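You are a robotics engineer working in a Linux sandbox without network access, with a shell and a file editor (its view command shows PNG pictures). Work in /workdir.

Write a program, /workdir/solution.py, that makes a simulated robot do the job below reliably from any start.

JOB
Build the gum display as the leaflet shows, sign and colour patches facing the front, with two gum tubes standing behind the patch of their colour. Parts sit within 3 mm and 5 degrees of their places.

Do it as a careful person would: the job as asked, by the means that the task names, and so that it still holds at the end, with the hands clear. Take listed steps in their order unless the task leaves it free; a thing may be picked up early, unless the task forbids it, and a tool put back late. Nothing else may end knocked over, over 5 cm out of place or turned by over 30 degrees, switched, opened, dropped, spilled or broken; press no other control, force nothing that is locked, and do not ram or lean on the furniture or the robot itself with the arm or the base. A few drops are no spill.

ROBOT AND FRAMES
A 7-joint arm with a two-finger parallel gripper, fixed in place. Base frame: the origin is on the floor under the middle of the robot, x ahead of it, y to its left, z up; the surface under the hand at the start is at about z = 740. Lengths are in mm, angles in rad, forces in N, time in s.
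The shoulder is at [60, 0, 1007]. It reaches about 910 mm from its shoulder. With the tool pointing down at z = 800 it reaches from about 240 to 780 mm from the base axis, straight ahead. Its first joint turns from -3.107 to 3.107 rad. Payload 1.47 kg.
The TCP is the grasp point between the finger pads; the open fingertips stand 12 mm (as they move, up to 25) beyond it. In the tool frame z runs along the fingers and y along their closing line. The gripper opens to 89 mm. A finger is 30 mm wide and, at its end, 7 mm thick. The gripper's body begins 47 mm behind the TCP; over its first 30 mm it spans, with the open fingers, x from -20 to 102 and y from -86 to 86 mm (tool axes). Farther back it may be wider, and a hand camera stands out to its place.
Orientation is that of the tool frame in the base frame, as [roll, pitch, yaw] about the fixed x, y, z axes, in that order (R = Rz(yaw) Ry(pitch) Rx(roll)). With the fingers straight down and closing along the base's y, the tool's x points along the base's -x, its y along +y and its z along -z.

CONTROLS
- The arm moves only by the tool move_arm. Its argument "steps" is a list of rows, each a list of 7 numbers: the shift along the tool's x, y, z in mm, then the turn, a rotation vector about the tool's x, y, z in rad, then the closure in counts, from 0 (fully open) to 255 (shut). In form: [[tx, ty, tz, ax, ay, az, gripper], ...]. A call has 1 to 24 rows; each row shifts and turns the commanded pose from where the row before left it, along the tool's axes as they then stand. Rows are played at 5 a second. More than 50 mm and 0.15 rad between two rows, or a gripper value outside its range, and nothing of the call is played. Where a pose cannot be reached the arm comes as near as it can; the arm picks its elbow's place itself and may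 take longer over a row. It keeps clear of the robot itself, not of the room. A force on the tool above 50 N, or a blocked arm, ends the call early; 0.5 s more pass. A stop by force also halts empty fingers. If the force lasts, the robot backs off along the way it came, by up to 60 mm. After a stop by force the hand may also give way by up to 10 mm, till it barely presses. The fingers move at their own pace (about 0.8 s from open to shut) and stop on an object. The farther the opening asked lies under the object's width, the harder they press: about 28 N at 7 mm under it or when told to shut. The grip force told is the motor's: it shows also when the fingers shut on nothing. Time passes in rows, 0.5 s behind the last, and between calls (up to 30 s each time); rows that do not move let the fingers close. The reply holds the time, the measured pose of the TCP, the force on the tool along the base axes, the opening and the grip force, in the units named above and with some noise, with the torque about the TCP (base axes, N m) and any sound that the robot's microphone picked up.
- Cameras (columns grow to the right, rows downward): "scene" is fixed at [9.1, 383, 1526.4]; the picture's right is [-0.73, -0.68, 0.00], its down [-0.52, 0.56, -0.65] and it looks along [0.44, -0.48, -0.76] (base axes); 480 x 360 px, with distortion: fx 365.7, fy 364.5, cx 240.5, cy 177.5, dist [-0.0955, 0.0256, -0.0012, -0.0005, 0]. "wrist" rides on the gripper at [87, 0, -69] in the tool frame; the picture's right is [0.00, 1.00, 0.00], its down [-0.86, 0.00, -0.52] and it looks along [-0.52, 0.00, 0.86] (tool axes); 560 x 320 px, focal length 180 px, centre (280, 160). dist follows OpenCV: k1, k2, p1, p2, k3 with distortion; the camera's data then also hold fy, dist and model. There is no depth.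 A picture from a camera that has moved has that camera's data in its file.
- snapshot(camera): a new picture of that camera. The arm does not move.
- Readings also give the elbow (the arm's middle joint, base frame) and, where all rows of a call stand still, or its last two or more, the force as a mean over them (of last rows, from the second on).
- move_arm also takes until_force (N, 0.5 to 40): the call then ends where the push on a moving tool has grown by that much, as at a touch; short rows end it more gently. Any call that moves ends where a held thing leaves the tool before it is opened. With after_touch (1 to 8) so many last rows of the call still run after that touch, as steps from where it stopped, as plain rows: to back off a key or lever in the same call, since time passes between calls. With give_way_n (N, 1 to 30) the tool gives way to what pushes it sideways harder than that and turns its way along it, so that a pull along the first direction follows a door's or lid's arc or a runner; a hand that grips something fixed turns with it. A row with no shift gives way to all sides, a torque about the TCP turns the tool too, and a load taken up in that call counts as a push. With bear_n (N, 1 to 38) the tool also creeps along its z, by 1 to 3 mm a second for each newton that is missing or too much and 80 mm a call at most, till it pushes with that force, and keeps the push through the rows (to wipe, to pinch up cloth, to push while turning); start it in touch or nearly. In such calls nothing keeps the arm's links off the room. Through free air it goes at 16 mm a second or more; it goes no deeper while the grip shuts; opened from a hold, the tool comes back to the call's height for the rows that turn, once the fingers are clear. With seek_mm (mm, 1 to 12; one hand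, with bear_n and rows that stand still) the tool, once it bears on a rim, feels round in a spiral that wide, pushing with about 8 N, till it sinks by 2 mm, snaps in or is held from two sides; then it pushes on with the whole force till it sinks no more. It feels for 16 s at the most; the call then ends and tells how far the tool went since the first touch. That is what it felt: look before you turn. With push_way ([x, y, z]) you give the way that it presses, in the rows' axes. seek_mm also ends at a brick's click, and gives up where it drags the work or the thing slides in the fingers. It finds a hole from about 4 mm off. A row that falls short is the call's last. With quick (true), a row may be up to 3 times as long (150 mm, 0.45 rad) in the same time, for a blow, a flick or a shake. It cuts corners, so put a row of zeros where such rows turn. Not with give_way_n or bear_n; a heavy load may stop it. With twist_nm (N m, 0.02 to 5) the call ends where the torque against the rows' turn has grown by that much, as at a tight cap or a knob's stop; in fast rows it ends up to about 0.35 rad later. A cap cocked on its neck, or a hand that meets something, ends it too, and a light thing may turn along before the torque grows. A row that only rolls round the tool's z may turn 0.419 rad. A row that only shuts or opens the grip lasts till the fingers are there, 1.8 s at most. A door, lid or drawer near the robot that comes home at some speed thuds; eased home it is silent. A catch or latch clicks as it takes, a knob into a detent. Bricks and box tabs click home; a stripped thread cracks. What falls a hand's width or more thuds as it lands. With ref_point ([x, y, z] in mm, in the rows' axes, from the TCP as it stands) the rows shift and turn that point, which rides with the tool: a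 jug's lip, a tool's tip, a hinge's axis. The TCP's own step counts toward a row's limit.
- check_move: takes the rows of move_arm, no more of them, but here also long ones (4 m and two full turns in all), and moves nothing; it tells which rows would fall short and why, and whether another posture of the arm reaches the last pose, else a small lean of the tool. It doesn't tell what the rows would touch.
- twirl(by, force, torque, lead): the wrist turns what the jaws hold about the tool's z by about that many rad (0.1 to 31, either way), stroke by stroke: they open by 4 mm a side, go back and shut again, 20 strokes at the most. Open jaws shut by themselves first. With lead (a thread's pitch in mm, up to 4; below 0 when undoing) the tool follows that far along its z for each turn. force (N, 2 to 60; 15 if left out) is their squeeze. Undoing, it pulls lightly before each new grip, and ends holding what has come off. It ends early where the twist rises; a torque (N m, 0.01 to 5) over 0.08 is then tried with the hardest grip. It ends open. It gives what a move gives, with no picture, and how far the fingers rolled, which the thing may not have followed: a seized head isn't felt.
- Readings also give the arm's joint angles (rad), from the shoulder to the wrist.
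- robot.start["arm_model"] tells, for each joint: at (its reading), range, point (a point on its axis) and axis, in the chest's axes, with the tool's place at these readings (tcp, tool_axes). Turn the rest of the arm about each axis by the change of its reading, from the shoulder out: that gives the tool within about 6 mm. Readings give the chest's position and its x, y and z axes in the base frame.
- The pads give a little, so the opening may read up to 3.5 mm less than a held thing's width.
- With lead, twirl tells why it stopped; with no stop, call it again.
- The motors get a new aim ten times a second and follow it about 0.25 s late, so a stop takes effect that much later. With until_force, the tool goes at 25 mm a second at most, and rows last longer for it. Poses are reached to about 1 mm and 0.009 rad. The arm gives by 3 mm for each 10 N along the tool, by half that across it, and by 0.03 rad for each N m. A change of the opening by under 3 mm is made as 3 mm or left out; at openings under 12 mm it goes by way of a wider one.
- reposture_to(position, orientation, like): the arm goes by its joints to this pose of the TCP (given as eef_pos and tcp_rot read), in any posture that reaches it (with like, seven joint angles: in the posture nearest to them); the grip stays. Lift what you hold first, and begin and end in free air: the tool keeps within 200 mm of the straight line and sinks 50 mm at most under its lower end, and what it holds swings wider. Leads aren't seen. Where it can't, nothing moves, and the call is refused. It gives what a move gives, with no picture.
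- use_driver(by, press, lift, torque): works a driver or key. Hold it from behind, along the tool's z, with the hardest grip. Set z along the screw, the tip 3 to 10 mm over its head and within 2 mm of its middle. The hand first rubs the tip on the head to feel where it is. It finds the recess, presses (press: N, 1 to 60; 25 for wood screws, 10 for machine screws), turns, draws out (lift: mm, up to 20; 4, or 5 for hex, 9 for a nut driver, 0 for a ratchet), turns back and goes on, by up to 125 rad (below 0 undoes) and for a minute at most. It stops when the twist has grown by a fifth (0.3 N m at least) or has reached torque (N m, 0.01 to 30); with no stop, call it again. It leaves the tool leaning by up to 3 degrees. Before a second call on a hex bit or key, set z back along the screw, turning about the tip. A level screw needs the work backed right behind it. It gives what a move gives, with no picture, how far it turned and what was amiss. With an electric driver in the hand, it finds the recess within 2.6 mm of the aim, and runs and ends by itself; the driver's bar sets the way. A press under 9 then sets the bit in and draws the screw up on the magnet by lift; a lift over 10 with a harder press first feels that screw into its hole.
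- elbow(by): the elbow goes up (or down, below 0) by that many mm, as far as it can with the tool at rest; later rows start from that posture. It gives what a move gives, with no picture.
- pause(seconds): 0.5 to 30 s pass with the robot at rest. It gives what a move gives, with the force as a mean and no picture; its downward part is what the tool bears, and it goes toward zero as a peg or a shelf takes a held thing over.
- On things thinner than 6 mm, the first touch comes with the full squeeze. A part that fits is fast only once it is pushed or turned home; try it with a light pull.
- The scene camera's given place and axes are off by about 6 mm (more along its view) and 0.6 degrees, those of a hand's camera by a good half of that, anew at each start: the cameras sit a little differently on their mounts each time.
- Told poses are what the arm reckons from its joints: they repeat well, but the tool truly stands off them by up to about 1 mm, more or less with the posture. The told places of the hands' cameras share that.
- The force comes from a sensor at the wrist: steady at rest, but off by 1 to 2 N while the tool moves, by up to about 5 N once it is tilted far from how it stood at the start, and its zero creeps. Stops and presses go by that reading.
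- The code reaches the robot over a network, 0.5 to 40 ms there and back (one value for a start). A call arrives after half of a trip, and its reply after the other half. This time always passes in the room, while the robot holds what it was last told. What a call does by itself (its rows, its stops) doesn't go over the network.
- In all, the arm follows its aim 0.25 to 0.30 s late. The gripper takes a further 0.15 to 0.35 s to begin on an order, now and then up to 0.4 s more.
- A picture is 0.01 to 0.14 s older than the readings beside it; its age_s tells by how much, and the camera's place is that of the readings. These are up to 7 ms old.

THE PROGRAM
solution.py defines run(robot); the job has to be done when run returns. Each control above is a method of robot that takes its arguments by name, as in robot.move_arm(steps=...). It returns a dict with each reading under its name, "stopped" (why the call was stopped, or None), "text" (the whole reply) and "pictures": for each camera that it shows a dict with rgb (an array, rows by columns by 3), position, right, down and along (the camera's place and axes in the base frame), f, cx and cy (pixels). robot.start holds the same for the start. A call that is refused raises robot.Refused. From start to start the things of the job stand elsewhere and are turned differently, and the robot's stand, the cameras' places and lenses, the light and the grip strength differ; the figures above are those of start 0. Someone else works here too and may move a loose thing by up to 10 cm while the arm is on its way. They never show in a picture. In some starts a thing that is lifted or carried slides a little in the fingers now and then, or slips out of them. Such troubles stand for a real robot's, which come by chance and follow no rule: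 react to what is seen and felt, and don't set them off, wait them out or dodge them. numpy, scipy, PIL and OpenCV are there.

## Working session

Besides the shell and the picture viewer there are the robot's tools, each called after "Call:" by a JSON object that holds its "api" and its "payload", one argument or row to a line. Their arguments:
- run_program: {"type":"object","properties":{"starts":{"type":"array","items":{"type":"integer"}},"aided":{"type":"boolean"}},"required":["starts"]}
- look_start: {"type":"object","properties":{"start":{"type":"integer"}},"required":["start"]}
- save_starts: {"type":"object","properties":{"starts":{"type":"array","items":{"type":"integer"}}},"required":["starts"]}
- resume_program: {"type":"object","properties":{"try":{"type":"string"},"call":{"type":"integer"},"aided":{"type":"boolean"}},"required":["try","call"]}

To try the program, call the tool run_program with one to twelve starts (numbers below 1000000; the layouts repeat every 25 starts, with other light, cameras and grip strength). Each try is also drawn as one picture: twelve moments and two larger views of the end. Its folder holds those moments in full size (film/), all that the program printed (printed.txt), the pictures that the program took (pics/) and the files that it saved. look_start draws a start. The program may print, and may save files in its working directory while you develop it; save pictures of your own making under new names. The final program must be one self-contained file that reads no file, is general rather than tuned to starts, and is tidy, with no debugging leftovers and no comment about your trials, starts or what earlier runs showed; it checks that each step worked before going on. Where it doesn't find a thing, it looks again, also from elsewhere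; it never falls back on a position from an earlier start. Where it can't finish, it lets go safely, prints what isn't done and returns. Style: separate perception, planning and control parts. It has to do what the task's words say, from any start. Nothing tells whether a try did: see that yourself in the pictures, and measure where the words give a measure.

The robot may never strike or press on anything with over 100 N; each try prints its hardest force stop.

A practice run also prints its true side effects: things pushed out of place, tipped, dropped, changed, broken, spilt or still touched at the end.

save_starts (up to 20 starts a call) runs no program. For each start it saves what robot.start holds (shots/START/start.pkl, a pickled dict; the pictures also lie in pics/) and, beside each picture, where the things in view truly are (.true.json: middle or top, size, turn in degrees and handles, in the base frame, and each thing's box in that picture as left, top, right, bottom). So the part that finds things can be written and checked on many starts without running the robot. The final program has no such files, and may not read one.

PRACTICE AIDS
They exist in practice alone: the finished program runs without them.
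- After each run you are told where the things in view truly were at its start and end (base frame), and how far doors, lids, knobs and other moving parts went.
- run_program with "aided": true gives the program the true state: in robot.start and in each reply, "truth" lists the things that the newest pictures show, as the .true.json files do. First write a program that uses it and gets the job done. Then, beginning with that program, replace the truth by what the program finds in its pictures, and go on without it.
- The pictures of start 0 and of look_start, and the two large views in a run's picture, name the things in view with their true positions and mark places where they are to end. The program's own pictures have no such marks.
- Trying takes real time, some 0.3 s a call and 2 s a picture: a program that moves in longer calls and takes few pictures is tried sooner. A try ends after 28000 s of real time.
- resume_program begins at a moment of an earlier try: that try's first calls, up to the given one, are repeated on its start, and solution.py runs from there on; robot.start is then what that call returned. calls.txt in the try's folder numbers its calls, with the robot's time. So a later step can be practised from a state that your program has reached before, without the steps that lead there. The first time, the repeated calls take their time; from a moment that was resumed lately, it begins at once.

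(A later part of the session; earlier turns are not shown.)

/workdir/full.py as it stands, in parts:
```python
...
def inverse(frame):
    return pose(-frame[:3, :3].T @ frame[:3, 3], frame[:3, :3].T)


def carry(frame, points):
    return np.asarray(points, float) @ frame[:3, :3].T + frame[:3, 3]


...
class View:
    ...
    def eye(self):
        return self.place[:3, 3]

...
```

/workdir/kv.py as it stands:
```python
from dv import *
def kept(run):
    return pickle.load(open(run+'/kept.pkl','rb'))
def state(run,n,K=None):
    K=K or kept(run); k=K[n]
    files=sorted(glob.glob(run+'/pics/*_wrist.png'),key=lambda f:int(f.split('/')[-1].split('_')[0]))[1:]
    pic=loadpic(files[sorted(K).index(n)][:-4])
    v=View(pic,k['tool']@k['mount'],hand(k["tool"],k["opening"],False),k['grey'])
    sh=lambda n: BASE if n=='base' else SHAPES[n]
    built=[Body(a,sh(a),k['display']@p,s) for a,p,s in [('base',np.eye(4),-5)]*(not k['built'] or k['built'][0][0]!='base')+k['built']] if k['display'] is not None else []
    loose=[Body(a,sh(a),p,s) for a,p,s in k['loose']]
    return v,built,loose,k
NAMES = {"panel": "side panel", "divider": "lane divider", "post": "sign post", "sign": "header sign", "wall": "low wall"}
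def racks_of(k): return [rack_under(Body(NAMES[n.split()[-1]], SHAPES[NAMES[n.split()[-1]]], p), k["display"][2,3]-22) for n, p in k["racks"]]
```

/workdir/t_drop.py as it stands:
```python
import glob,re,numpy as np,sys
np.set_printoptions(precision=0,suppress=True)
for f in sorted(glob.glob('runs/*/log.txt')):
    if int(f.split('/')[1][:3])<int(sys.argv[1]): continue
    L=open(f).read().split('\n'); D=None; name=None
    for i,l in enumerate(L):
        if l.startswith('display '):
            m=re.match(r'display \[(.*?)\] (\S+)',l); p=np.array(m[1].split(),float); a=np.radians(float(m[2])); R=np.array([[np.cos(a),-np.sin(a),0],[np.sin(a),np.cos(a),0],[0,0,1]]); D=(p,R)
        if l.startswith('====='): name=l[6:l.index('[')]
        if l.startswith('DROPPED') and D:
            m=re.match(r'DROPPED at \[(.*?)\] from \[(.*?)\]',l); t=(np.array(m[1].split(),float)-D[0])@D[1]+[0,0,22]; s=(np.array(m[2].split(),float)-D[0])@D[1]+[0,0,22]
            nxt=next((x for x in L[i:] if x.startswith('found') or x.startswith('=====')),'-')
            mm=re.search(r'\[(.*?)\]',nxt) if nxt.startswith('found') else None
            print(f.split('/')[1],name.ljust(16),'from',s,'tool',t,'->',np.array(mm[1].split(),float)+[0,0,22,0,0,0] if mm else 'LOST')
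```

Call:
{"api": "run_program", "payload": {
  "starts": [300,301,302,303,304,305,306,307],
  "aided": true
}}

```text
start 300: the program ran to its end; ended at 2386 s after 1485 calls; force stops 0; side effects: none; picture: runs/045_start300/film.png
truly, at the start (base frame, mm): side panel middle [482.0, -235.0, 802.0], turned -90.0 degrees; side panel middle [482.0, -349.0, 802.0], turned -90.0 degrees; step block middle [462.0, 184.0, 763.0], turned -90.0 degrees; low wall middle [280.0, 157.0, 776.0], turned -90.0 degrees; medium wall middle [356.0, 157.0, 785.0], turned -90.0 degrees; tall wall middle [318.0, 157.0, 790.0], turned -90.0 degrees; lane divider middle [482.0, -197.0, 777.0], turned -90.0 degrees; lane divider middle [482.0, -273.0, 777.0], turned -90.0 degrees; lane divider middle [482.0, -311.0, 777.0], turned -90.0 degrees; sign post middle [540.0, 225.0, 820.0], turned -90.0 degrees; sign post middle [540.0, 145.0, 820.0], turned -90.0 degrees; header sign middle [394.0, 157.0, 789.0], turned -90.0 degrees; teal gum tube middle [358.0, -198.0, 787.0], turned -55.0 degrees; teal gum tube middle [290.0, -266.0, 787.0], turned -106.0 degrees; orange gum tube middle [358.0, -334.0, 787.0], turned -21.0 degrees; orange gum tube middle [298.0, -112.0, 787.0], turned -33.0 degrees
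truly, at the end (base frame, mm): side panel middle [495.0, -141.0, 806.0], turned -90.0 degrees; side panel middle [495.0, 49.0, 806.0], turned -90.0 degrees; step block middle [519.0, -45.0, 785.0], turned -90.0 degrees; low wall middle [446.0, -46.0, 794.0], turned -90.0 degrees; medium wall middle [494.0, -46.0, 803.0], turned -90.0 degrees; tall wall middle [543.0, -46.0, 808.0], turned -90.0 degrees; lane divider middle [494.0, 1.0, 825.0], turned -90.0 degrees; lane divider middle [495.0, -46.0, 825.0], turned -90.0 degrees; lane divider middle [495.0, -93.0, 825.0], turned -90.0 degrees; sign post middle [571.0, 29.0, 824.0], turned -90.0 degrees; sign post middle [571.0, -121.0, 824.0], turned 90.0 degrees; header sign middle [571.0, -46.0, 898.0], turned -90.0 degrees; teal gum tube middle [518.0, 24.0, 837.0], turned 47.0 degrees; teal gum tube middle [470.0, 25.0, 809.0], turned -63.0 degrees; orange gum tube middle [470.0, -22.0, 809.0], turned -100.0 degrees; orange gum tube middle [518.0, -22.0, 837.0], turned 176.0 degrees
side panel: TEST DROP
side panel: things had to be moved before it could be taken the right way
low wall: TEST DROP
lane divider: it slipped out of the fingers
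sign post: TEST DROP
sign post: things had to be moved before it could be taken the right way
sign post: things had to be moved before it could be taken the right way
orange gum tube: TEST DROP
orange gum tube: things had to be moved before it could be taken the right way
orange gum tube: things had to be moved before it could be taken the right way
orange gum tube: TEST DROP
orange gum tube: things had to be moved before it could be taken the right way
white gum tube: TEST DROP
white gum tube: no white gum tube was found
Not in place: white gum tube.

start 301: the program ran to its end; ended at 2197 s after 1360 calls; force stops 0; side effects: none; picture: runs/045_start301/film.png
truly, at the start (base frame, mm): side panel middle [578.0, 245.0, 802.0], turned -45.0 degrees; side panel middle [658.0, 165.0, 802.0], turned -45.0 degrees; step block middle [267.0, 528.0, 763.0], turned -45.0 degrees; low wall middle [158.0, 380.0, 776.0], turned -45.0 degrees; medium wall middle [211.0, 433.0, 785.0], turned -45.0 degrees; tall wall middle [184.0, 407.0, 790.0], turned -45.0 degrees; lane divider middle [551.0, 272.0, 777.0], turned -45.0 degrees; lane divider middle [605.0, 219.0, 777.0], turned -45.0 degrees; lane divider middle [631.0, 192.0, 777.0], turned -45.0 degrees; sign post middle [293.0, 612.0, 820.0], turned -45.0 degrees; sign post middle [350.0, 555.0, 820.0], turned -45.0 degrees; header sign middle [238.0, 460.0, 789.0], turned -45.0 degrees; teal gum tube middle [464.0, 184.0, 787.0], turned -10.0 degrees; teal gum tube middle [464.0, 88.0, 787.0], turned -61.0 degrees; orange gum tube middle [560.0, 88.0, 787.0], turned 24.0 degrees; orange gum tube middle [368.0, 184.0, 787.0], turned -95.0 degrees
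truly, at the end (base frame, mm): side panel middle [520.0, 322.0, 806.0], turned -45.0 degrees; side panel middle [385.0, 456.0, 806.0], turned -45.0 degrees; step block middle [470.0, 407.0, 785.0], turned -45.0 degrees; low wall middle [419.0, 355.0, 794.0], turned -45.0 degrees; medium wall middle [452.0, 389.0, 803.0], turned -45.0 degrees; tall wall middle [486.0, 423.0, 808.0], turned -45.0 degrees; lane divider middle [419.0, 422.0, 825.0], turned -45.0 degrees; lane divider middle [452.0, 389.0, 825.0], turned -45.0 degrees; lane divider middle [486.0, 355.0, 825.0], turned -45.0 degrees; sign post middle [453.0, 496.0, 824.0], turned -45.0 degrees; sign post middle [559.0, 390.0, 824.0], turned -45.0 degrees; header sign middle [506.0, 443.0, 898.0], turned -45.0 degrees; teal gum tube middle [419.0, 456.0, 837.0], turned 62.0 degrees; teal gum tube middle [385.0, 422.0, 809.0], turned -27.0 degrees; orange gum tube middle [418.0, 388.0, 809.0], turned 95.0 degrees; orange gum tube middle [452.0, 423.0, 837.0], turned -33.0 degrees
medium wall: TEST DROP
low wall: TEST DROP
low wall: things had to be moved before it could be taken the right way
sign post: TEST DROP
sign post: things had to be moved before it could be taken the right way
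teal gum tube: TEST DROP
purple gum tube: it slipped out of the fingers
white gum tube: TEST DROP
purple gum tube: TEST DROP
purple gum tube: things had to be moved before it could be taken the right way
white gum tube: no white gum tube was found
Not in place: white gum tube.

start 302: the program ran to its end; ended at 1709 s after 1097 calls; force stops 0; side effects: none; picture: runs/045_start302/film.png
truly, at the start (base frame, mm): side panel middle [648.0, 245.0, 802.0], turned -45.0 degrees; side panel middle [729.0, 165.0, 802.0], turned -45.0 degrees; step block middle [338.0, 528.0, 763.0], turned -45.0 degrees; low wall middle [228.0, 380.0, 776.0], turned -45.0 degrees; medium wall middle [282.0, 434.0, 785.0], turned -45.0 degrees; tall wall middle [255.0, 407.0, 790.0], turned -45.0 degrees; lane divider middle [621.0, 272.0, 777.0], turned -45.0 degrees; lane divider middle [675.0, 219.0, 777.0], turned -45.0 degrees; lane divider middle [702.0, 192.0, 777.0], turned -45.0 degrees; sign post middle [364.0, 612.0, 820.0], turned -45.0 degrees; sign post middle [421.0, 555.0, 820.0], turned -45.0 degrees; header sign middle [309.0, 460.0, 789.0], turned -45.0 degrees; teal gum tube middle [528.0, 197.0, 787.0], turned -129.0 degrees; teal gum tube middle [535.0, 88.0, 787.0], turned -61.0 degrees; orange gum tube middle [616.0, 86.0, 787.0], turned -138.0 degrees; orange gum tube middle [438.0, 184.0, 787.0], turned -95.0 degrees
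truly, at the end (base frame, mm): side panel middle [590.0, 321.0, 806.0], turned -45.0 degrees; side panel middle [456.0, 456.0, 806.0], turned -45.0 degrees; step block middle [540.0, 406.0, 785.0], turned -45.0 degrees; low wall middle [489.0, 355.0, 794.0], turned -45.0 degrees; medium wall middle [523.0, 389.0, 803.0], turned -45.0 degrees; tall wall middle [557.0, 422.0, 808.0], turned -45.0 degrees; lane divider middle [490.0, 423.0, 825.0], turned -45.0 degrees; lane divider middle [523.0, 389.0, 825.0], turned -45.0 degrees; lane divider middle [557.0, 355.0, 825.0], turned -45.0 degrees; sign post middle [524.0, 495.0, 824.0], turned -45.0 degrees; sign post middle [630.0, 389.0, 824.0], turned -45.0 degrees; header sign middle [577.0, 442.0, 898.0], turned -45.0 degrees; teal gum tube middle [490.0, 455.0, 837.0], turned -4.0 degrees; teal gum tube middle [456.0, 422.0, 809.0], turned -151.0 degrees; orange gum tube middle [489.0, 388.0, 809.0], turned -76.0 degrees; orange gum tube middle [524.0, 422.0, 837.0], turned -30.0 degrees
low wall: TEST DROP
lane divider: TEST DROP
lane divider: things had to be moved before it could be taken the right way
sign post: TEST DROP
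sign post: things had to be moved before it could be taken the right way
sign post: things had to be moved before it could be taken the right way
purple gum tube: TEST DROP
purple gum tube: things had to be moved before it could be taken the right way
teal gum tube: TEST DROP
teal gum tube: things had to be moved before it could be taken the right way
orange gum tube: TEST DROP
orange gum tube: things had to be moved before it could be taken the right way
The display is built and stocked.

start 303: the program ran to its end; ended at 3161 s after 2313 calls; force stops 1, the hardest at 50 N; side effects: gd white1 on the floor; picture: runs/045_start303/film.png
truly, at the start (base frame, mm): side panel middle [482.0, -285.0, 802.0], turned -90.0 degrees; side panel middle [482.0, -399.0, 802.0], turned -90.0 degrees; step block middle [462.0, 134.0, 763.0], turned -90.0 degrees; low wall middle [280.0, 107.0, 776.0], turned -90.0 degrees; medium wall middle [356.0, 107.0, 785.0], turned -90.0 degrees; tall wall middle [318.0, 107.0, 790.0], turned -90.0 degrees; lane divider middle [482.0, -247.0, 777.0], turned -90.0 degrees; lane divider middle [482.0, -323.0, 777.0], turned -90.0 degrees; lane divider middle [482.0, -361.0, 777.0], turned -90.0 degrees; sign post middle [540.0, 175.0, 820.0], turned -90.0 degrees; sign post middle [540.0, 95.0, 820.0], turned -90.0 degrees; header sign middle [394.0, 107.0, 789.0], turned -90.0 degrees; teal gum tube middle [377.0, -246.0, 787.0], turned -55.0 degrees; teal gum tube middle [290.0, -316.0, 787.0], turned -106.0 degrees; orange gum tube middle [358.0, -384.0, 787.0], turned -21.0 degrees; orange gum tube middle [290.0, -180.0, 787.0], turned -140.0 degrees
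truly, at the end (base frame, mm): side panel middle [495.0, -190.0, 806.0], turned -90.0 degrees; side panel middle [494.0, 0.0, 806.0], turned -90.0 degrees; step block middle [518.0, -96.0, 785.0], turned -90.0 degrees; low wall middle [447.0, -95.0, 794.0], turned -90.0 degrees; medium wall middle [495.0, -95.0, 803.0], turned -90.0 degrees; tall wall middle [543.0, -95.0, 808.0], turned 90.0 degrees; lane divider middle [495.0, -48.0, 825.0], turned -90.0 degrees; lane divider middle [495.0, -95.0, 825.0], turned -90.0 degrees; lane divider middle [495.0, -143.0, 825.0], turned -90.0 degrees; sign post middle [570.0, -20.0, 824.0], turned -89.0 degrees; sign post middle [570.0, -170.0, 824.0], turned -90.0 degrees; header sign middle [570.0, -95.0, 898.0], turned -90.0 degrees; teal gum tube middle [518.0, -24.0, 837.0], turned -97.0 degrees; teal gum tube middle [470.0, -24.0, 809.0], turned -58.0 degrees; orange gum tube middle [518.0, -72.0, 837.0], turned 69.0 degrees; purple gum tube middle [471.0, -119.0, 809.0], turned -36.0 degrees
side panel: it does not go in
tall wall: TEST DROP
tall wall: things had to be moved before it could be taken the right way
low wall: TEST DROP
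lane divider: it slipped out of the fingers
lane divider: TEST DROP
lane divider: things had to be moved before it could be taken the right way
lane divider: things had to be moved before it could be taken the right way
lane divider: things have been moved
lane divider: things had to be moved before it could be taken the right way
orange gum tube: TEST DROP
white gum tube: TEST DROP
white gum tube: things had to be moved before it could be taken the right way
orange gum tube: no orange gum tube was found
purple gum tube: TEST DROP
white gum tube: things have been moved
white gum tube: things have been moved
white gum tube: things have been moved
white gum tube: things have been moved
white gum tube: the arm met something
white gum tube: things have been moved
Stopped: the hand has no room to take the white gum tube.
Not in place: orange gum tube, white gum tube.

start 304: the program ran to its end; ended at 958 s after 579 calls; force stops 0; side effects: none; picture: runs/045_start304/film.png
truly, at the start (base frame, mm): side panel middle [613.0, 210.0, 802.0], turned -45.0 degrees; side panel middle [694.0, 130.0, 802.0], turned -45.0 degrees; step block middle [303.0, 472.0, 763.0], turned 132.0 degrees; low wall middle [193.0, 344.0, 776.0], turned -45.0 degrees; medium wall middle [247.0, 398.0, 785.0], turned -45.0 degrees; tall wall middle [220.0, 371.0, 790.0], turned -45.0 degrees; lane divider middle [586.0, 237.0, 777.0], turned -45.0 degrees; lane divider middle [640.0, 183.0, 777.0], turned -45.0 degrees; lane divider middle [667.0, 156.0, 777.0], turned -45.0 degrees; sign post middle [329.0, 576.0, 820.0], turned -45.0 degrees; sign post middle [385.0, 520.0, 820.0], turned -45.0 degrees; header sign middle [274.0, 425.0, 789.0], turned -45.0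 degrees; teal gum tube middle [499.0, 149.0, 787.0], turned -10.0 degrees; teal gum tube middle [499.0, 52.0, 787.0], turned -61.0 degrees; orange gum tube middle [595.0, 52.0, 787.0], turned 24.0 degrees; orange gum tube middle [403.0, 149.0, 787.0], turned -95.0 degrees
truly, at the end (base frame, mm): side panel middle [559.0, 290.0, 806.0], turned -45.0 degrees; side panel middle [425.0, 425.0, 806.0], turned -45.0 degrees; step block middle [509.0, 374.0, 785.0], turned 135.0 degrees; low wall middle [458.0, 323.0, 794.0], turned -45.0 degrees; medium wall middle [492.0, 357.0, 803.0], turned -45.0 degrees; tall wall middle [526.0, 391.0, 808.0], turned -45.0 degrees; lane divider middle [458.0, 391.0, 825.0], turned -45.0 degrees; lane divider middle [425.0, 318.0, 773.0], turned 45.0 degrees; lane divider middle [667.0, 156.0, 777.0], turned -45.0 degrees; sign post middle [329.0, 576.0, 820.0], turned -45.0 degrees; sign post middle [385.0, 520.0, 820.0], turned -45.0 degrees; header sign middle [274.0, 425.0, 789.0], turned -45.0 degrees; teal gum tube middle [499.0, 149.0, 787.0], turned -10.0 degrees; teal gum tube middle [499.0, 53.0, 787.0], turned -61.0 degrees; orange gum tube middle [595.0, 53.0, 787.0], turned 24.0 degrees; orange gum tube middle [403.0, 149.0, 787.0], turned -95.0 degrees
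step block: things had to be moved before it could be taken the right way
medium wall: TEST DROP
medium wall: things had to be moved before it could be taken the right way
lane divider: TEST DROP
lane divider: things had to be moved before it could be taken the right way
lane divider: things had to be moved before it could be taken the right way
lane divider: things had to be moved before it could be taken the right way
lane divider: things had to be moved before it could be taken the right way
Stopped: the hand has no room to take the lane divider.
Not in place: lane divider, lane divider, sign post, sign post, header sign, teal gum tube, orange gum tube, purple gum tube, white gum tube, teal gum tube, orange gum tube, purple gum tube, white gum tube.

start 305: the program ran to its end; ended at 654 s after 402 calls; force stops 0; side effects: none; picture: runs/045_start305/film.png
truly, at the start (base frame, mm): side panel middle [648.0, 175.0, 802.0], turned -45.0 degrees; side panel middle [729.0, 94.0, 802.0], turned -45.0 degrees; step block middle [338.0, 457.0, 763.0], turned -45.0 degrees; low wall middle [228.0, 309.0, 776.0], turned -45.0 degrees; medium wall middle [282.0, 363.0, 785.0], turned -45.0 degrees; tall wall middle [255.0, 336.0, 790.0], turned -45.0 degrees; lane divider middle [622.0, 202.0, 777.0], turned -45.0 degrees; lane divider middle [675.0, 148.0, 777.0], turned -45.0 degrees; lane divider middle [702.0, 121.0, 777.0], turned -45.0 degrees; sign post middle [364.0, 541.0, 820.0], turned -45.0 degrees; sign post middle [421.0, 484.0, 820.0], turned -45.0 degrees; header sign middle [309.0, 390.0, 789.0], turned -45.0 degrees; teal gum tube middle [535.0, 113.0, 787.0], turned -10.0 degrees; teal gum tube middle [535.0, 17.0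, 787.0], turned -61.0 degrees; orange gum tube middle [631.0, 17.0, 787.0], turned 24.0 degrees; orange gum tube middle [438.0, 113.0, 787.0], turned -95.0 degrees
truly, at the end (base frame, mm): side panel middle [590.0, 251.0, 806.0], turned -45.0 degrees; side panel middle [456.0, 385.0, 806.0], turned -45.0 degrees; step block middle [539.0, 335.0, 785.0], turned -45.0 degrees; low wall middle [489.0, 284.0, 794.0], turned -45.0 degrees; medium wall middle [523.0, 318.0, 803.0], turned -45.0 degrees; tall wall middle [556.0, 352.0, 808.0], turned -45.0 degrees; lane divider middle [489.0, 351.0, 825.0], turned -45.0 degrees; lane divider middle [420.0, 230.0, 751.0], turned 121.0 degrees; lane divider middle [702.0, 121.0, 777.0], turned -45.0 degrees; sign post middle [364.0, 541.0, 820.0], turned -45.0 degrees; sign post middle [421.0, 484.0, 820.0], turned -45.0 degrees; header sign middle [309.0, 390.0, 789.0], turned -45.0 degrees; teal gum tube middle [535.0, 113.0, 787.0], turned -10.0 degrees; teal gum tube middle [535.0, 17.0, 787.0], turned -61.0 degrees; orange gum tube middle [631.0, 17.0, 787.0], turned 24.0 degrees; orange gum tube middle [438.0, 113.0, 787.0], turned -95.0 degrees
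medium wall: TEST DROP
medium wall: things had to be moved before it could be taken the right way
lane divider: TEST DROP
lane divider: things had to be moved before it could be taken the right way
Stopped: the hand has no room to take the lane divider.
Not in place: lane divider, lane divider, sign post, sign post, header sign, teal gum tube, orange gum tube, purple gum tube, white gum tube, teal gum tube, orange gum tube, purple gum tube, white gum tube.

start 306: the program ran to its end; ended at 595 s after 344 calls; force stops 0; side effects: none; picture: runs/045_start306/film.png
truly, at the start (base frame, mm): side panel middle [613.0, 210.0, 802.0], turned -45.0 degrees; side panel middle [694.0, 130.0, 802.0], turned -45.0 degrees; step block middle [303.0, 492.0, 763.0], turned -45.0 degrees; low wall middle [193.0, 344.0, 776.0], turned -45.0 degrees; medium wall middle [247.0, 398.0, 785.0], turned -45.0 degrees; tall wall middle [220.0, 371.0, 790.0], turned -45.0 degrees; lane divider middle [586.0, 237.0, 777.0], turned -45.0 degrees; lane divider middle [640.0, 183.0, 777.0], turned -45.0 degrees; lane divider middle [667.0, 156.0, 777.0], turned -45.0 degrees; sign post middle [329.0, 576.0, 820.0], turned -45.0 degrees; sign post middle [385.0, 520.0, 820.0], turned -45.0 degrees; header sign middle [274.0, 425.0, 789.0], turned -45.0 degrees; teal gum tube middle [499.0, 149.0, 787.0], turned -10.0 degrees; teal gum tube middle [499.0, 52.0, 787.0], turned -61.0 degrees; orange gum tube middle [595.0, 52.0, 787.0], turned 24.0 degrees; orange gum tube middle [395.0, 159.0, 787.0], turned -1.0 degrees
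truly, at the end (base frame, mm): side panel middle [620.0, 220.0, 767.0], turned 84.0 degrees; side panel middle [523.0, 92.0, 798.0], turned 45.0 degrees; step block middle [303.0, 492.0, 763.0], turned -45.0 degrees; low wall middle [193.0, 344.0, 776.0], turned -45.0 degrees; medium wall middle [247.0, 398.0, 785.0], turned -45.0 degrees; tall wall middle [220.0, 371.0, 790.0], turned -45.0 degrees; lane divider middle [350.0, 215.0, 773.0], turned -89.0 degrees; lane divider middle [643.0, 184.0, 777.0], turned -45.0 degrees; lane divider middle [667.0, 156.0, 777.0], turned -45.0 degrees; sign post middle [329.0, 576.0, 820.0], turned -45.0 degrees; sign post middle [385.0, 520.0, 820.0], turned -45.0 degrees; header sign middle [274.0, 425.0, 789.0], turned -45.0 degrees; teal gum tube middle [375.0, 240.0, 787.0], turned -72.0 degrees; teal gum tube middle [499.0, 52.0, 787.0], turned -61.0 degrees; orange gum tube middle [595.0, 52.0, 787.0], turned 24.0 degrees; orange gum tube middle [395.0, 159.0, 787.0], turned -1.0 degrees
side panel: TEST DROP
side panel: things had to be moved before it could be taken the right way
side panel: the fingers did not close on it
side panel: the fingers did not close on it
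side panel: the fingers did not close on it
side panel: the fingers did not close on it
solution.py:1420: RuntimeWarning: invalid value encountered in arcsin
  slouch, corners, loose = np.arcsin(part.face[2]), part.corners, clearance(part, others) > -2
side panel: things had to be moved before it could be taken the right way
side panel: things had to be moved before it could be taken the right way
Stopped: the hand has no room to take the side panel.
Not in place: side panel, side panel, step block, tall wall, medium wall, low wall, lane divider, lane divider, lane divider, sign post, sign post, header sign, teal gum tube, orange gum tube, purple gum tube, white gum tube, teal gum tube, orange gum tube, purple gum tube, white gum tube.

start 307: the program ran to its end; ended at 1661 s after 1027 calls; force stops 0; side effects: none; picture: runs/045_start307/film.png
truly, at the start (base frame, mm): side panel middle [648.0, 175.0, 802.0], turned -45.0 degrees; side panel middle [729.0, 94.0, 802.0], turned -45.0 degrees; step block middle [338.0, 457.0, 763.0], turned -45.0 degrees; low wall middle [228.0, 309.0, 776.0], turned -45.0 degrees; medium wall middle [282.0, 363.0, 785.0], turned -45.0 degrees; tall wall middle [255.0, 336.0, 790.0], turned -45.0 degrees; lane divider middle [622.0, 202.0, 777.0], turned -45.0 degrees; lane divider middle [675.0, 148.0, 777.0], turned -45.0 degrees; lane divider middle [702.0, 121.0, 777.0], turned -45.0 degrees; sign post middle [364.0, 541.0, 820.0], turned -45.0 degrees; sign post middle [421.0, 484.0, 820.0], turned -45.0 degrees; header sign middle [309.0, 390.0, 789.0], turned -45.0 degrees; teal gum tube middle [535.0, 113.0, 787.0], turned -10.0 degrees; teal gum tube middle [535.0, 17.0, 787.0], turned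 -61.0 degrees; orange gum tube middle [631.0, 17.0, 787.0], turned 24.0 degrees; orange gum tube middle [436.0, 102.0, 787.0], turned -1.0 degrees
truly, at the end (base frame, mm): side panel middle [590.0, 251.0, 806.0], turned -45.0 degrees; side panel middle [456.0, 385.0, 806.0], turned -45.0 degrees; step block middle [540.0, 336.0, 785.0], turned -45.0 degrees; low wall middle [489.0, 284.0, 794.0], turned -45.0 degrees; medium wall middle [523.0, 317.0, 803.0], turned -45.0 degrees; tall wall middle [557.0, 351.0, 808.0], turned -45.0 degrees; lane divider middle [489.0, 351.0, 825.0], turned -45.0 degrees; lane divider middle [523.0, 317.0, 825.0], turned -45.0 degrees; lane divider middle [557.0, 284.0, 825.0], turned -45.0 degrees; sign post middle [524.0, 425.0, 824.0], turned -45.0 degrees; sign post middle [630.0, 319.0, 824.0], turned -45.0 degrees; header sign middle [577.0, 372.0, 898.0], turned -45.0 degrees; teal gum tube middle [490.0, 385.0, 837.0], turned 66.0 degrees; teal gum tube middle [456.0, 351.0, 809.0], turned -18.0 degrees; orange gum tube middle [489.0, 318.0, 809.0], turned 103.0 degrees; orange gum tube middle [523.0, 352.0, 837.0], turned 82.0 degrees
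side panel: TEST DROP
side panel: TEST DROP
tall wall: TEST DROP
orange gum tube: TEST DROP
purple gum tube: TEST DROP
purple gum tube: things had to be moved before it could be taken the right way
purple gum tube: things had to be moved before it could be taken the right way
purple gum tube: things had to be moved before it could be taken the right way
purple gum tube: TEST DROP
purple gum tube: things had to be moved before it could be taken the right way
The display is built and stocked.
```

```bash
cd /workdir && export OMP_NUM_THREADS=1 OPENBLAS_NUM_THREADS=1 && python t_drop.py 45; python rs.py runs/045_start30[3456] | cut -c1-3000
```

```text
045_start300 side panel       from [ -13. -190.    5.] tool [  7. -95. 182.] -> [  -1. -121.    2.  -15.    0.   -0.]
045_start300 low wall         from [-214.  203.    4.] tool [-47.  -1. 179.] -> [-69.  24.  22.   0.   0.   0.]
045_start300 lane divider     from [ -13. -228.    4.] tool [ 20. -99. 179.] -> [  -9. -146.   16.    0.    0.   -0.]
045_start300 sign post        from [ 45. 190.   4.] tool [ 57.  82. 269.] -> [ 53. 107.  27. 105.  -7. 144.]
045_start300 orange gum tube  from [-197.  -67.    0.] tool [-12.   6. 232.] -> [-132.    0.   17.  127.    1. -127.]
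045_start300 orange gum tube  from [-138. -289.    0.] tool [-43. -11. 244.] -> [-222.   47.   17.   96.   47.  -96.]
045_start300 white gum tube   from [-216. -149.    0.] tool [-100. -102.  227.] -> LOST
045_start301 medium wall      from [-138.  202.    4.] tool [ -5.  10. 198.] -> [-48.  61.  38.   9.   0.   1.]
045_start301 low wall         from [-214.  203.    4.] tool [-83.  42. 178.] -> [-85.  52.   0.  36.  -1. 175.]
045_start301 sign post        from [ 45. 270.   4.] tool [ 76.  75. 191.] -> [ 77.  74.  40.  -0. 141. 111.]
045_start301 teal gum tube    from [-137. -152.    0.] tool [-90. -75. 218.] -> [-96. -88.   0.   0.   0. -81.]
045_start301 purple gum tube  from [-140. -231.    0.] tool [ -83. -149.  203.] -> [-111. -192.    0.    0.    0.   88.]
045_start301 white gum tube   from [-137.  -84.    0.] tool [ -6. -78. 234.] -> LOST
045_start301 purple gum tube  from [-206. -288.    0.] tool [ -93. -116.  228.] -> [-109. -120.   17. -119.   16.  119.]
045_start302 low wall         from [-215.  202.    4.] tool [-191.  174.  154.] -> [-215.  201.    4.    0.    0.   -0.]
045_start302 lane divider     from [ -12. -228.    4.] tool [ 23.   1. 165.] -> [  2.  -6.  84.  -7. -10.  -1.]
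045_start302 sign post        from [ 45. 270.   4.] tool [ 65. 128. 266.] -> [  61.   96.  128. -158.   11.    3.]
045_start302 purple gum tube  from [-137. -221.    0.] tool [ 17. -32. 238.] -> [-85. -94.  17. -90.  53.  90.]
045_start302 teal gum tube    from [-204. -221.    0.] tool [-57.  34. 239.] -> [-131.   39.   17.  122.   11. -122.]
045_start302 orange gum tube  from [-149. -280.    0.] tool [ -88. -115.  230.] -> [ -93. -116.   17.  -86.   57.   86.]
045_start303 tall wall        from [-176.  203.    4.] tool [-61.  99. 206.] -> [-83. 117.   0.   0.   0.  -0.]
045_start303 low wall         from [-215.  203.    4.] tool [-115.   81.  172.] -> [-152.  124.   16.    0.    0.   -0.]
045_start303 lane divider     from [ -14. -152.    4.] tool [ -38. -152.   71.] -> [ -15. -152.    4.    0.    0.   -0.]
045_start303 lane divider     from [ -13. -266.    4.] tool [ 21. -75. 178.] -> [  -5. -113.   12.   90.    1.    1.]
045_start303 orange gum tube  from [-205.  -85.    1.] tool [-185.  -71.  194.] -> LOST
045_start303 white gum tube   from [-163.  -71.    0.] tool [ 16. -79. 212.] -> [ -1. -71.  20.   1.   9.  -0.]
045_start303 purple gum tube  from [-205. -288.    0.] tool [-33. -25. 218.] -> [-19. -20.  22.   0.   0.  -0.]
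045_start304 medium wall      from [-138.  203.    4.] tool [-72. 105. 196.] -> [-82. 120.   0.   0.   0.   0.]
045_start304 lane divider     from [ -14. -228.    4.] tool [  17. -119.  174.] -> [  -6. -174.   19.  -90.   -1.    1.]
045_start305 medium wall      from [-138.  202.    4.] tool [-66.  95. 197.] -> [-78. 114.  -0.   0.   0.   0.]
045_start305 lane divider     from [ -13. -227.    4.] tool [  11. -218.  151.] -> [ -11. -231.   18.  -90.   -0.    0.]
045_start306 side panel       from [ -14. -190.    5.] tool [  -5. -161.  180.] -> [ -26. -166.   19.   65.    6.   10.]
045_start307 side panel       from [ -14. -190.    5.] tool [  7. -95. 153.] -> [   1. -104.   22.   -0.   -0.   -0.]
045_start307 side panel       from [ -13. -304.    5.] tool [  -8. -295.  183.] -> [ -15. -304.    4.    0.    0.   -0.]
045_start307 tall wall        from [-176.  203.    4.] tool [-135.  165.  188.] -> [-171.  193.   16.    0.    0.   -0.]
045_start307 orange gum tube  from [-215.  -90.    0.] tool [-180.  -66.  192.] -> [-182.  -77.    0.    0.    0.  -45.]
045_start307 purple gum tube  from [-150. -223.    0.] tool [-36. -86. 227.] -> [-151. -118.   17.   78.   63.  -78.]
045_start307 purple gum tube  from [-205. -288.    0.] tool [-143. -185.  185.] -> [-177. -248.   17.   94.   49.  -94.]
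## runs/045_start303 side panel: it does not go in | tall wall: TEST DROP | tall wall: things had to be moved before it could be taken the right way | low wall: TEST DROP | lane divider: it slipped out of the fingers | lane divider: TEST DROP | lane divider: things had to be moved before it could be taken the right way | lane divider: things had to be moved before it could be taken the right way | lane divider: things have been moved | lane divider: things had to be moved before it could be taken the right way | ora
 |panel@65 SLID27.5 SLID27.5 PRESS True 0.95  |panel@112 SLID5.8 SLID5.8 SLID5.8 SETBACK it does not go in SLID6.0 F(-16,-304,-18|-0,-0,-0)  |step block@286  |tall wall@312 SETBACK TEST DROP DROPPED at [433.3 3.2 954.7] from [317.77 107.41 753.09] F(-83,117,-22|-0,-0,-0) SETBACK things had to be moved before it could be taken the  F(-175,202,-18|0,-0,-0)  |medium wall@510  |low wall@532 SETBACK TEST DROP DROPPED at [379.4 -14.6 920.5] from [279.6 107. 753.03] F(-152,124,-6|-0,0,-0)  |divider@596 SETBACK it slipped out of the fingers DROPPED at [ 456.3 -247. 820.1] from [ 480.34 -246.76 752.97 F(-15,-152,-18|0,-0,-0)  |divider@648  |divider@669 SETBACK TEST DROP DROPPED at [ 515.1 -170.5 926.6] from [ 481.73 -360.91 753.1 F(-5,-113,-10|90,1,1) SETBACK things had to be moved before it could be taken the  F(-161,-0,-22|-0,-0,24) SETBACK things had to be moved before it could be taken the  F(-161,-71,-22|0,-0,-0) gone lane divider [ 487.61 -209.1 761.17] F(-2,-129,-30|28,-1,-5) SETBACK things have been moved g3.7 SETBACK things had to be moved before it could be taken the  F(-13,-151,-18|0,-0,0)  |sign post@1006  |sign post@1031  |header sign@1051  |teal@1083  |orange@1111 SETBACK TEST DROP DROPPED at [ 309.7 -166.3 942.7] from [ 289.24 -180.02 749.2  |purple@1306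  |white@1330 SETBACK TEST DROP DROPPED at [ 510.2 -174.1 960.3] from [ 331.38 -166.59 748.8 F(-1,-71,-2|1,9,-0) g-6.0 SOUND 1384 width: 41.6 | finger_force: 0.0 | joint angles: [ SETBACK things had to be moved before it could be taken the   |teal@1564  |orange@1587 F(159,-151,-22|0,-0,-0)  |purple@1813 SETBACK TEST DROP DROPPED at [ 461. -120.1 966.6] from [ 289.76 -383.64 748.93 F(-19,-20,0|0,-0,-0) p(3.9,4.0)0.95 SET RIGHT [3.91 4. ] True p(3.3,3.1)0.91 SET RIGHT [3.31 3.1 ] True  |white@1869 gone white gum tube [ 652.88 -247.55 748.79] F(178,-70,-22|0,0,-0) SETBACK things have been moved gone white gum tube [ 670.24 -164.55 748.78] SETBACK things have been moved F(160,-368,-22|0,0,-0) gone white gum tube [ 654.23 -462.54 748.74] F(172,-167,-22|-0,-0,-0) SETBACK things have been moved gone white gum tube [ 666.52 -260.8 748.77] F(218,-41,-22|0,-0,-0) SETBACK things have been moved SETBACK the arm met something gone white gum tube [ 712.64 -135.1 748.8 ] F(390,-87,-22|0,0,-0) SETBACK things have been moved
## runs/045_start304 step block: things had to be moved before it could be taken the right way | medium wall: TEST DROP | medium wall: things had to be moved before it could be taken the right way | lane divider: TEST DROP | lane divider: things had to be moved before it could be taken the right way | lane divider: things had to be moved before it could be taken the right way | lane divider: things had to be moved before it could be taken the right way | lane divider: things had to be moved before it could be taken 
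 |panel@63 D(0.1,-0.2,-0)0.68  |panel@101  |step block@132 SETBACK things had to be moved before it could be taken the  F(-25,-0,0|0,0,90)  |tall wall@197  |medium wall@223 SETBACK TEST DROP DROPPED at [363.2 376.5 945.1] from [246.68 398.69 753.14] F(-82,120,-22|0,-0,0) SETBACK things had to be moved before it could be taken the  F(-178,204,-18|0,0,0)  |low wall@349 D(0.3,0.2,0)0.68  |divider@377  |divider@399 SETBACK TEST DROP DROPPED at [584.5 281.7 922.7] from [639.95 183.45 752.94] F(-6,-174,-3|-90,-1,1) SETBACK things had to be moved before it could be taken the  F(-112,12,-20|-68,-68,70) SETBACK things had to be moved before it could be taken the  F(-74,18,-18|-71,-71,67) SETBACK things had to be moved before it could be taken the  F(-68,19,-22|0,-0,90) SETBACK things had to be moved before it could be taken the  F(-160,-0,-22|-0,-0,45)
## runs/045_start305 medium wall: TEST DROP | medium wall: things had to be moved before it could be taken the right way | lane divider: TEST DROP | lane divider: things had to be moved before it could be taken the right way | Stopped: the hand has no room to take the lane divider. | Not in place: lane divider, lane divider, sign post, sign post, header sign, teal gum tube, orange gum tube, purple gum tube, white gum tube, teal gum tube, orange gum tube, purple gum tube, white gum tube.
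 |panel@63  |panel@99  |step block@134 D(0.3,0.1,-1)0.66  |tall wall@154  |medium wall@182 SETBACK TEST DROP DROPPED at [409.3 338.1 944.6] from [282.37 362.48 751.5 ] F(-78,114,-22|0,-0,0) SETBACK things had to be moved before it could be taken the  F(-178,200,-18|-0,2,0)  |low wall@278  |divider@305  |divider@329 SETBACK TEST DROP DROPPED at [685.8 172.2 898.4] from [675.55 148.76 751.37] F(-11,-231,-4|-90,-0,0) SETBACK things had to be moved before it could be taken the  F(-111,11,-22|-64,-64,73)
## runs/045_start306 side panel: TEST DROP | side panel: things had to be moved before it could be taken the right way | side panel: the fingers did not close on it | side panel: the fingers did not close on it | side panel: the fingers did not close on it | side panel: the fingers did not close on it | solution.py:1420: RuntimeWarning: invalid value encountered in arcsin |   slouch, corners, loose = np.arcsin(part.face[2]), part.corners, clearance(part, others) > -2 | side panel: things had to be moved before it co
 |panel@61 SETBACK TEST DROP DROPPED at [598.6 236.8 928.3] from [612.66 210.13 753.19] F(-26,-166,-3|65,6,10) SETBACK things had to be moved before it could be taken the  F(-196,-0,-22|0,-0,-45) SETBACK the fingers did not close on it F(-23,-178,-3|63,12,20) SETBACK the fingers did not close on it F(-22,-170,-3|66,15,23) SETBACK the fingers did not close on it F(-17,-171,-3|65,14,22) SETBACK the fingers did not close on it F(-23,-144,-3|88,20,20) SETBACK things had to be moved before it could be taken the  F(-160,-0,-22|-0,-0,34) SETBACK things had to be moved before it could be taken the  F(-160,-209,-22|-0,-0,90)
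```

View /workdir/runs/045_start300/film.png

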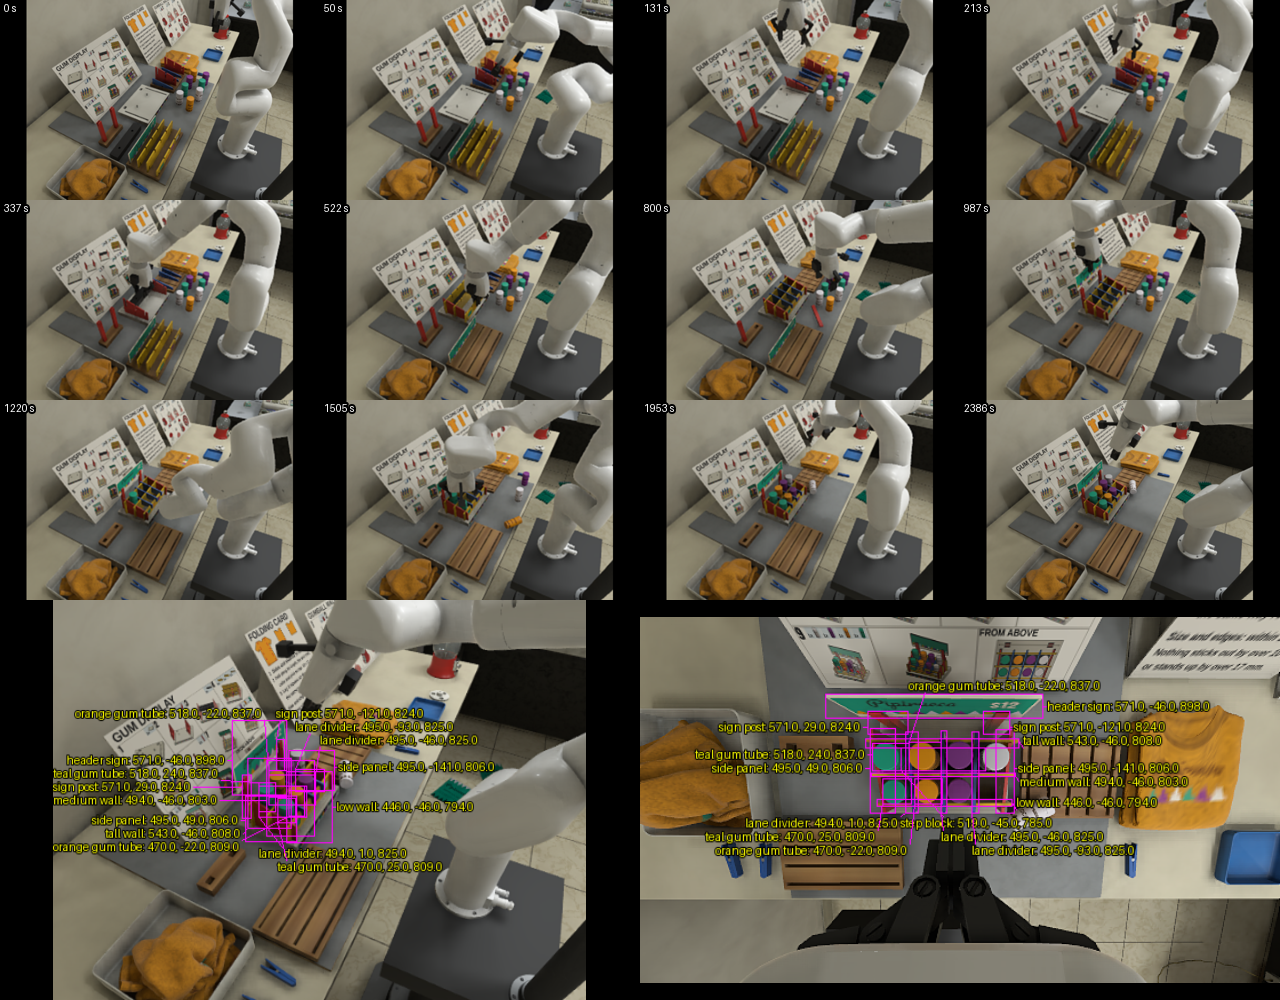

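```bash
cd /workdir && export OMP_NUM_THREADS=1 OPENBLAS_NUM_THREADS=1 && L=runs/045_start300/log.txt; n=$(grep -n DROPPED $L | tail -1 | cut -d: -f1); sed -n "$n,+45p" $L | cut -c1-150; python - <<'EOF'
from kv import *
for r in ('runs/045_start300','runs/045_start301','runs/045_start303'):
    K=kept(r); seen={}
    for n in sorted(K):
        for t in K[n]['truth'] or []:
            if 'tube' in t['name']:
                p=carry(inverse(K[n]['display'] if K[n]['display'] is not None else np.eye(4)),np.array(t['middle'],float))
                if n>max(K)-350 and (abs(p[0])>50 or abs(p[1])>90): seen.setdefault((t['name'],tuple((p/5).round()*5)),[]).append(n)
    print(r)
    for k,v in seen.items(): print('  ',k[0],np.array(k[1]),v[0],v[-1],len(v))
EOF
```

```text
DROPPED at [ 394.9 -147.8  974.8] from [ 279.6  -195.47  747.93]
unwound [-0.407, -0.386, -0.005, 2.096, -0.005, 1.429, -0.056] None
   snap 1084
   snap 1087
   snap 1090
   snap 1093
    guess [ 213.43 -337.93  787.59] [-0.01 -0.03  1.  ] 0.77
    guess [ 433.03 -219.93  785.72] [-0.06  0.3   0.95] 0.73
    guess [ 213.54 -338.22  788.17] [-0.01 -0.   -1.  ] 0.71
    guess [ 238.53 -336.99  762.68] [1.   0.   0.03] 0.7
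    guess [ 434.51 -222.97  778.9 ] [ 0.06 -0.3  -0.95] 0.65
    guess [ 231.77 -322.99  762.94] [0.91 0.42 0.04] 0.65
    guess [ 234.35 -337.76  763.08] [-1.   -0.02  0.03] 0.65
    guess [ 357.14 -337.72  763.22] [-1.   -0.01  0.06] 0.64
    guess [ 424.85 -207.4   762.41] [-0.48  0.88 -0.01] 0.64
    guess [ 309.32 -337.68  762.8 ] [-1.   -0.01  0.05] 0.64
    fallen [ 407.36 -143.6   781.49] [-0.09  0.04  1.  ] 0.23 47 196
    fallen [ 208.44 -337.27  789.39] [0.01 0.01 1.  ] 0.26 40 146
    fallen [ 437.19 -217.79  784.09] [-0.13  0.27  0.95] 0.32 56 166
    fallen [ 208.85 -336.96  789.95] [0.01 0.01 1.  ] 0.27 44 150
    fallen [ 241.22 -336.93  759.89] [0.99 0.08 0.12] 0.2 36 167
    fallen [ 435.12 -219.76  774.52] [-0.04  0.2   0.98] 0.41 71 160
    fallen [ 226.08 -323.26  755.16] [0.85 0.53 0.01] 0.14 19 136
    fallen [ 231.63 -339.34  760.46] [-1.   -0.01  0.06] 0.19 29 154
    fallen [ 359.95 -334.92  762.01] [-0.99  0.08  0.1 ] 0.14 39 255
    fallen [ 424.85 -203.61  772.62] [-0.47  0.88 -0.06] 0.5 143 284
    fallen [ 311.48 -336.04  760.08] [-1.    0.03  0.04] 0.11 38 246
    fallen [ 247.67 -120.07  790.82] [-0.01 -0.01  1.  ] 0.19 50 250
    fallen [246.89 -74.77 802.46] [0.1  0.04 0.99] 0.25 59 231
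    fallen [252.69 -71.89 809.97] [ 0.09 -0.03  1.  ] 0.23 53 231
    fallen [226.43 -16.63 835.73] [ 0.06 -0.    1.  ] 0.14 41 227
   snap 1097
   snap 1100
   snap 1103
   snap 1106
    guess [ 435.22 -222.25  785.08] [-0.35  0.55  0.75] 0.79
    guess [ 439.51 -227.79  774.21] [ 0.32 -0.54 -0.78] 0.74
    guess [ 431.99 -214.81  763.82] [-0.49  0.87  0.05] 0.7
    guess [ 207.3  -239.27  786.77] [-0.07  0.02  1.  ] 0.7
    guess [ 214.7  -237.51  762.65] [ 1.    0.06 -0.02] 0.68
    guess [ 233.16 -238.65  762.39] [ 1.    0.02 -0.  ] 0.67
    guess [ 217.46 -233.31  762.94] [ 0.87  0.5  -0.01] 0.65
    guess [ 205.93 -239.75  784.18] [-0.07 -0.05 -1.  ] 0.65
    guess [ 205.38 -239.48  762.28] [-1.   -0.02  0.  ] 0.65
    guess [ 211.99 -236.76  762.23] [-0.88 -0.48  0.01] 0.64
    fallen [ 402.65 -141.69  784.46] [ 0.02 -0.09  1.  ] 0.22 62 262Traceback (most recent call last):
  File "<stdin>", line 7, in <module>
KeyError: 'middle'
```

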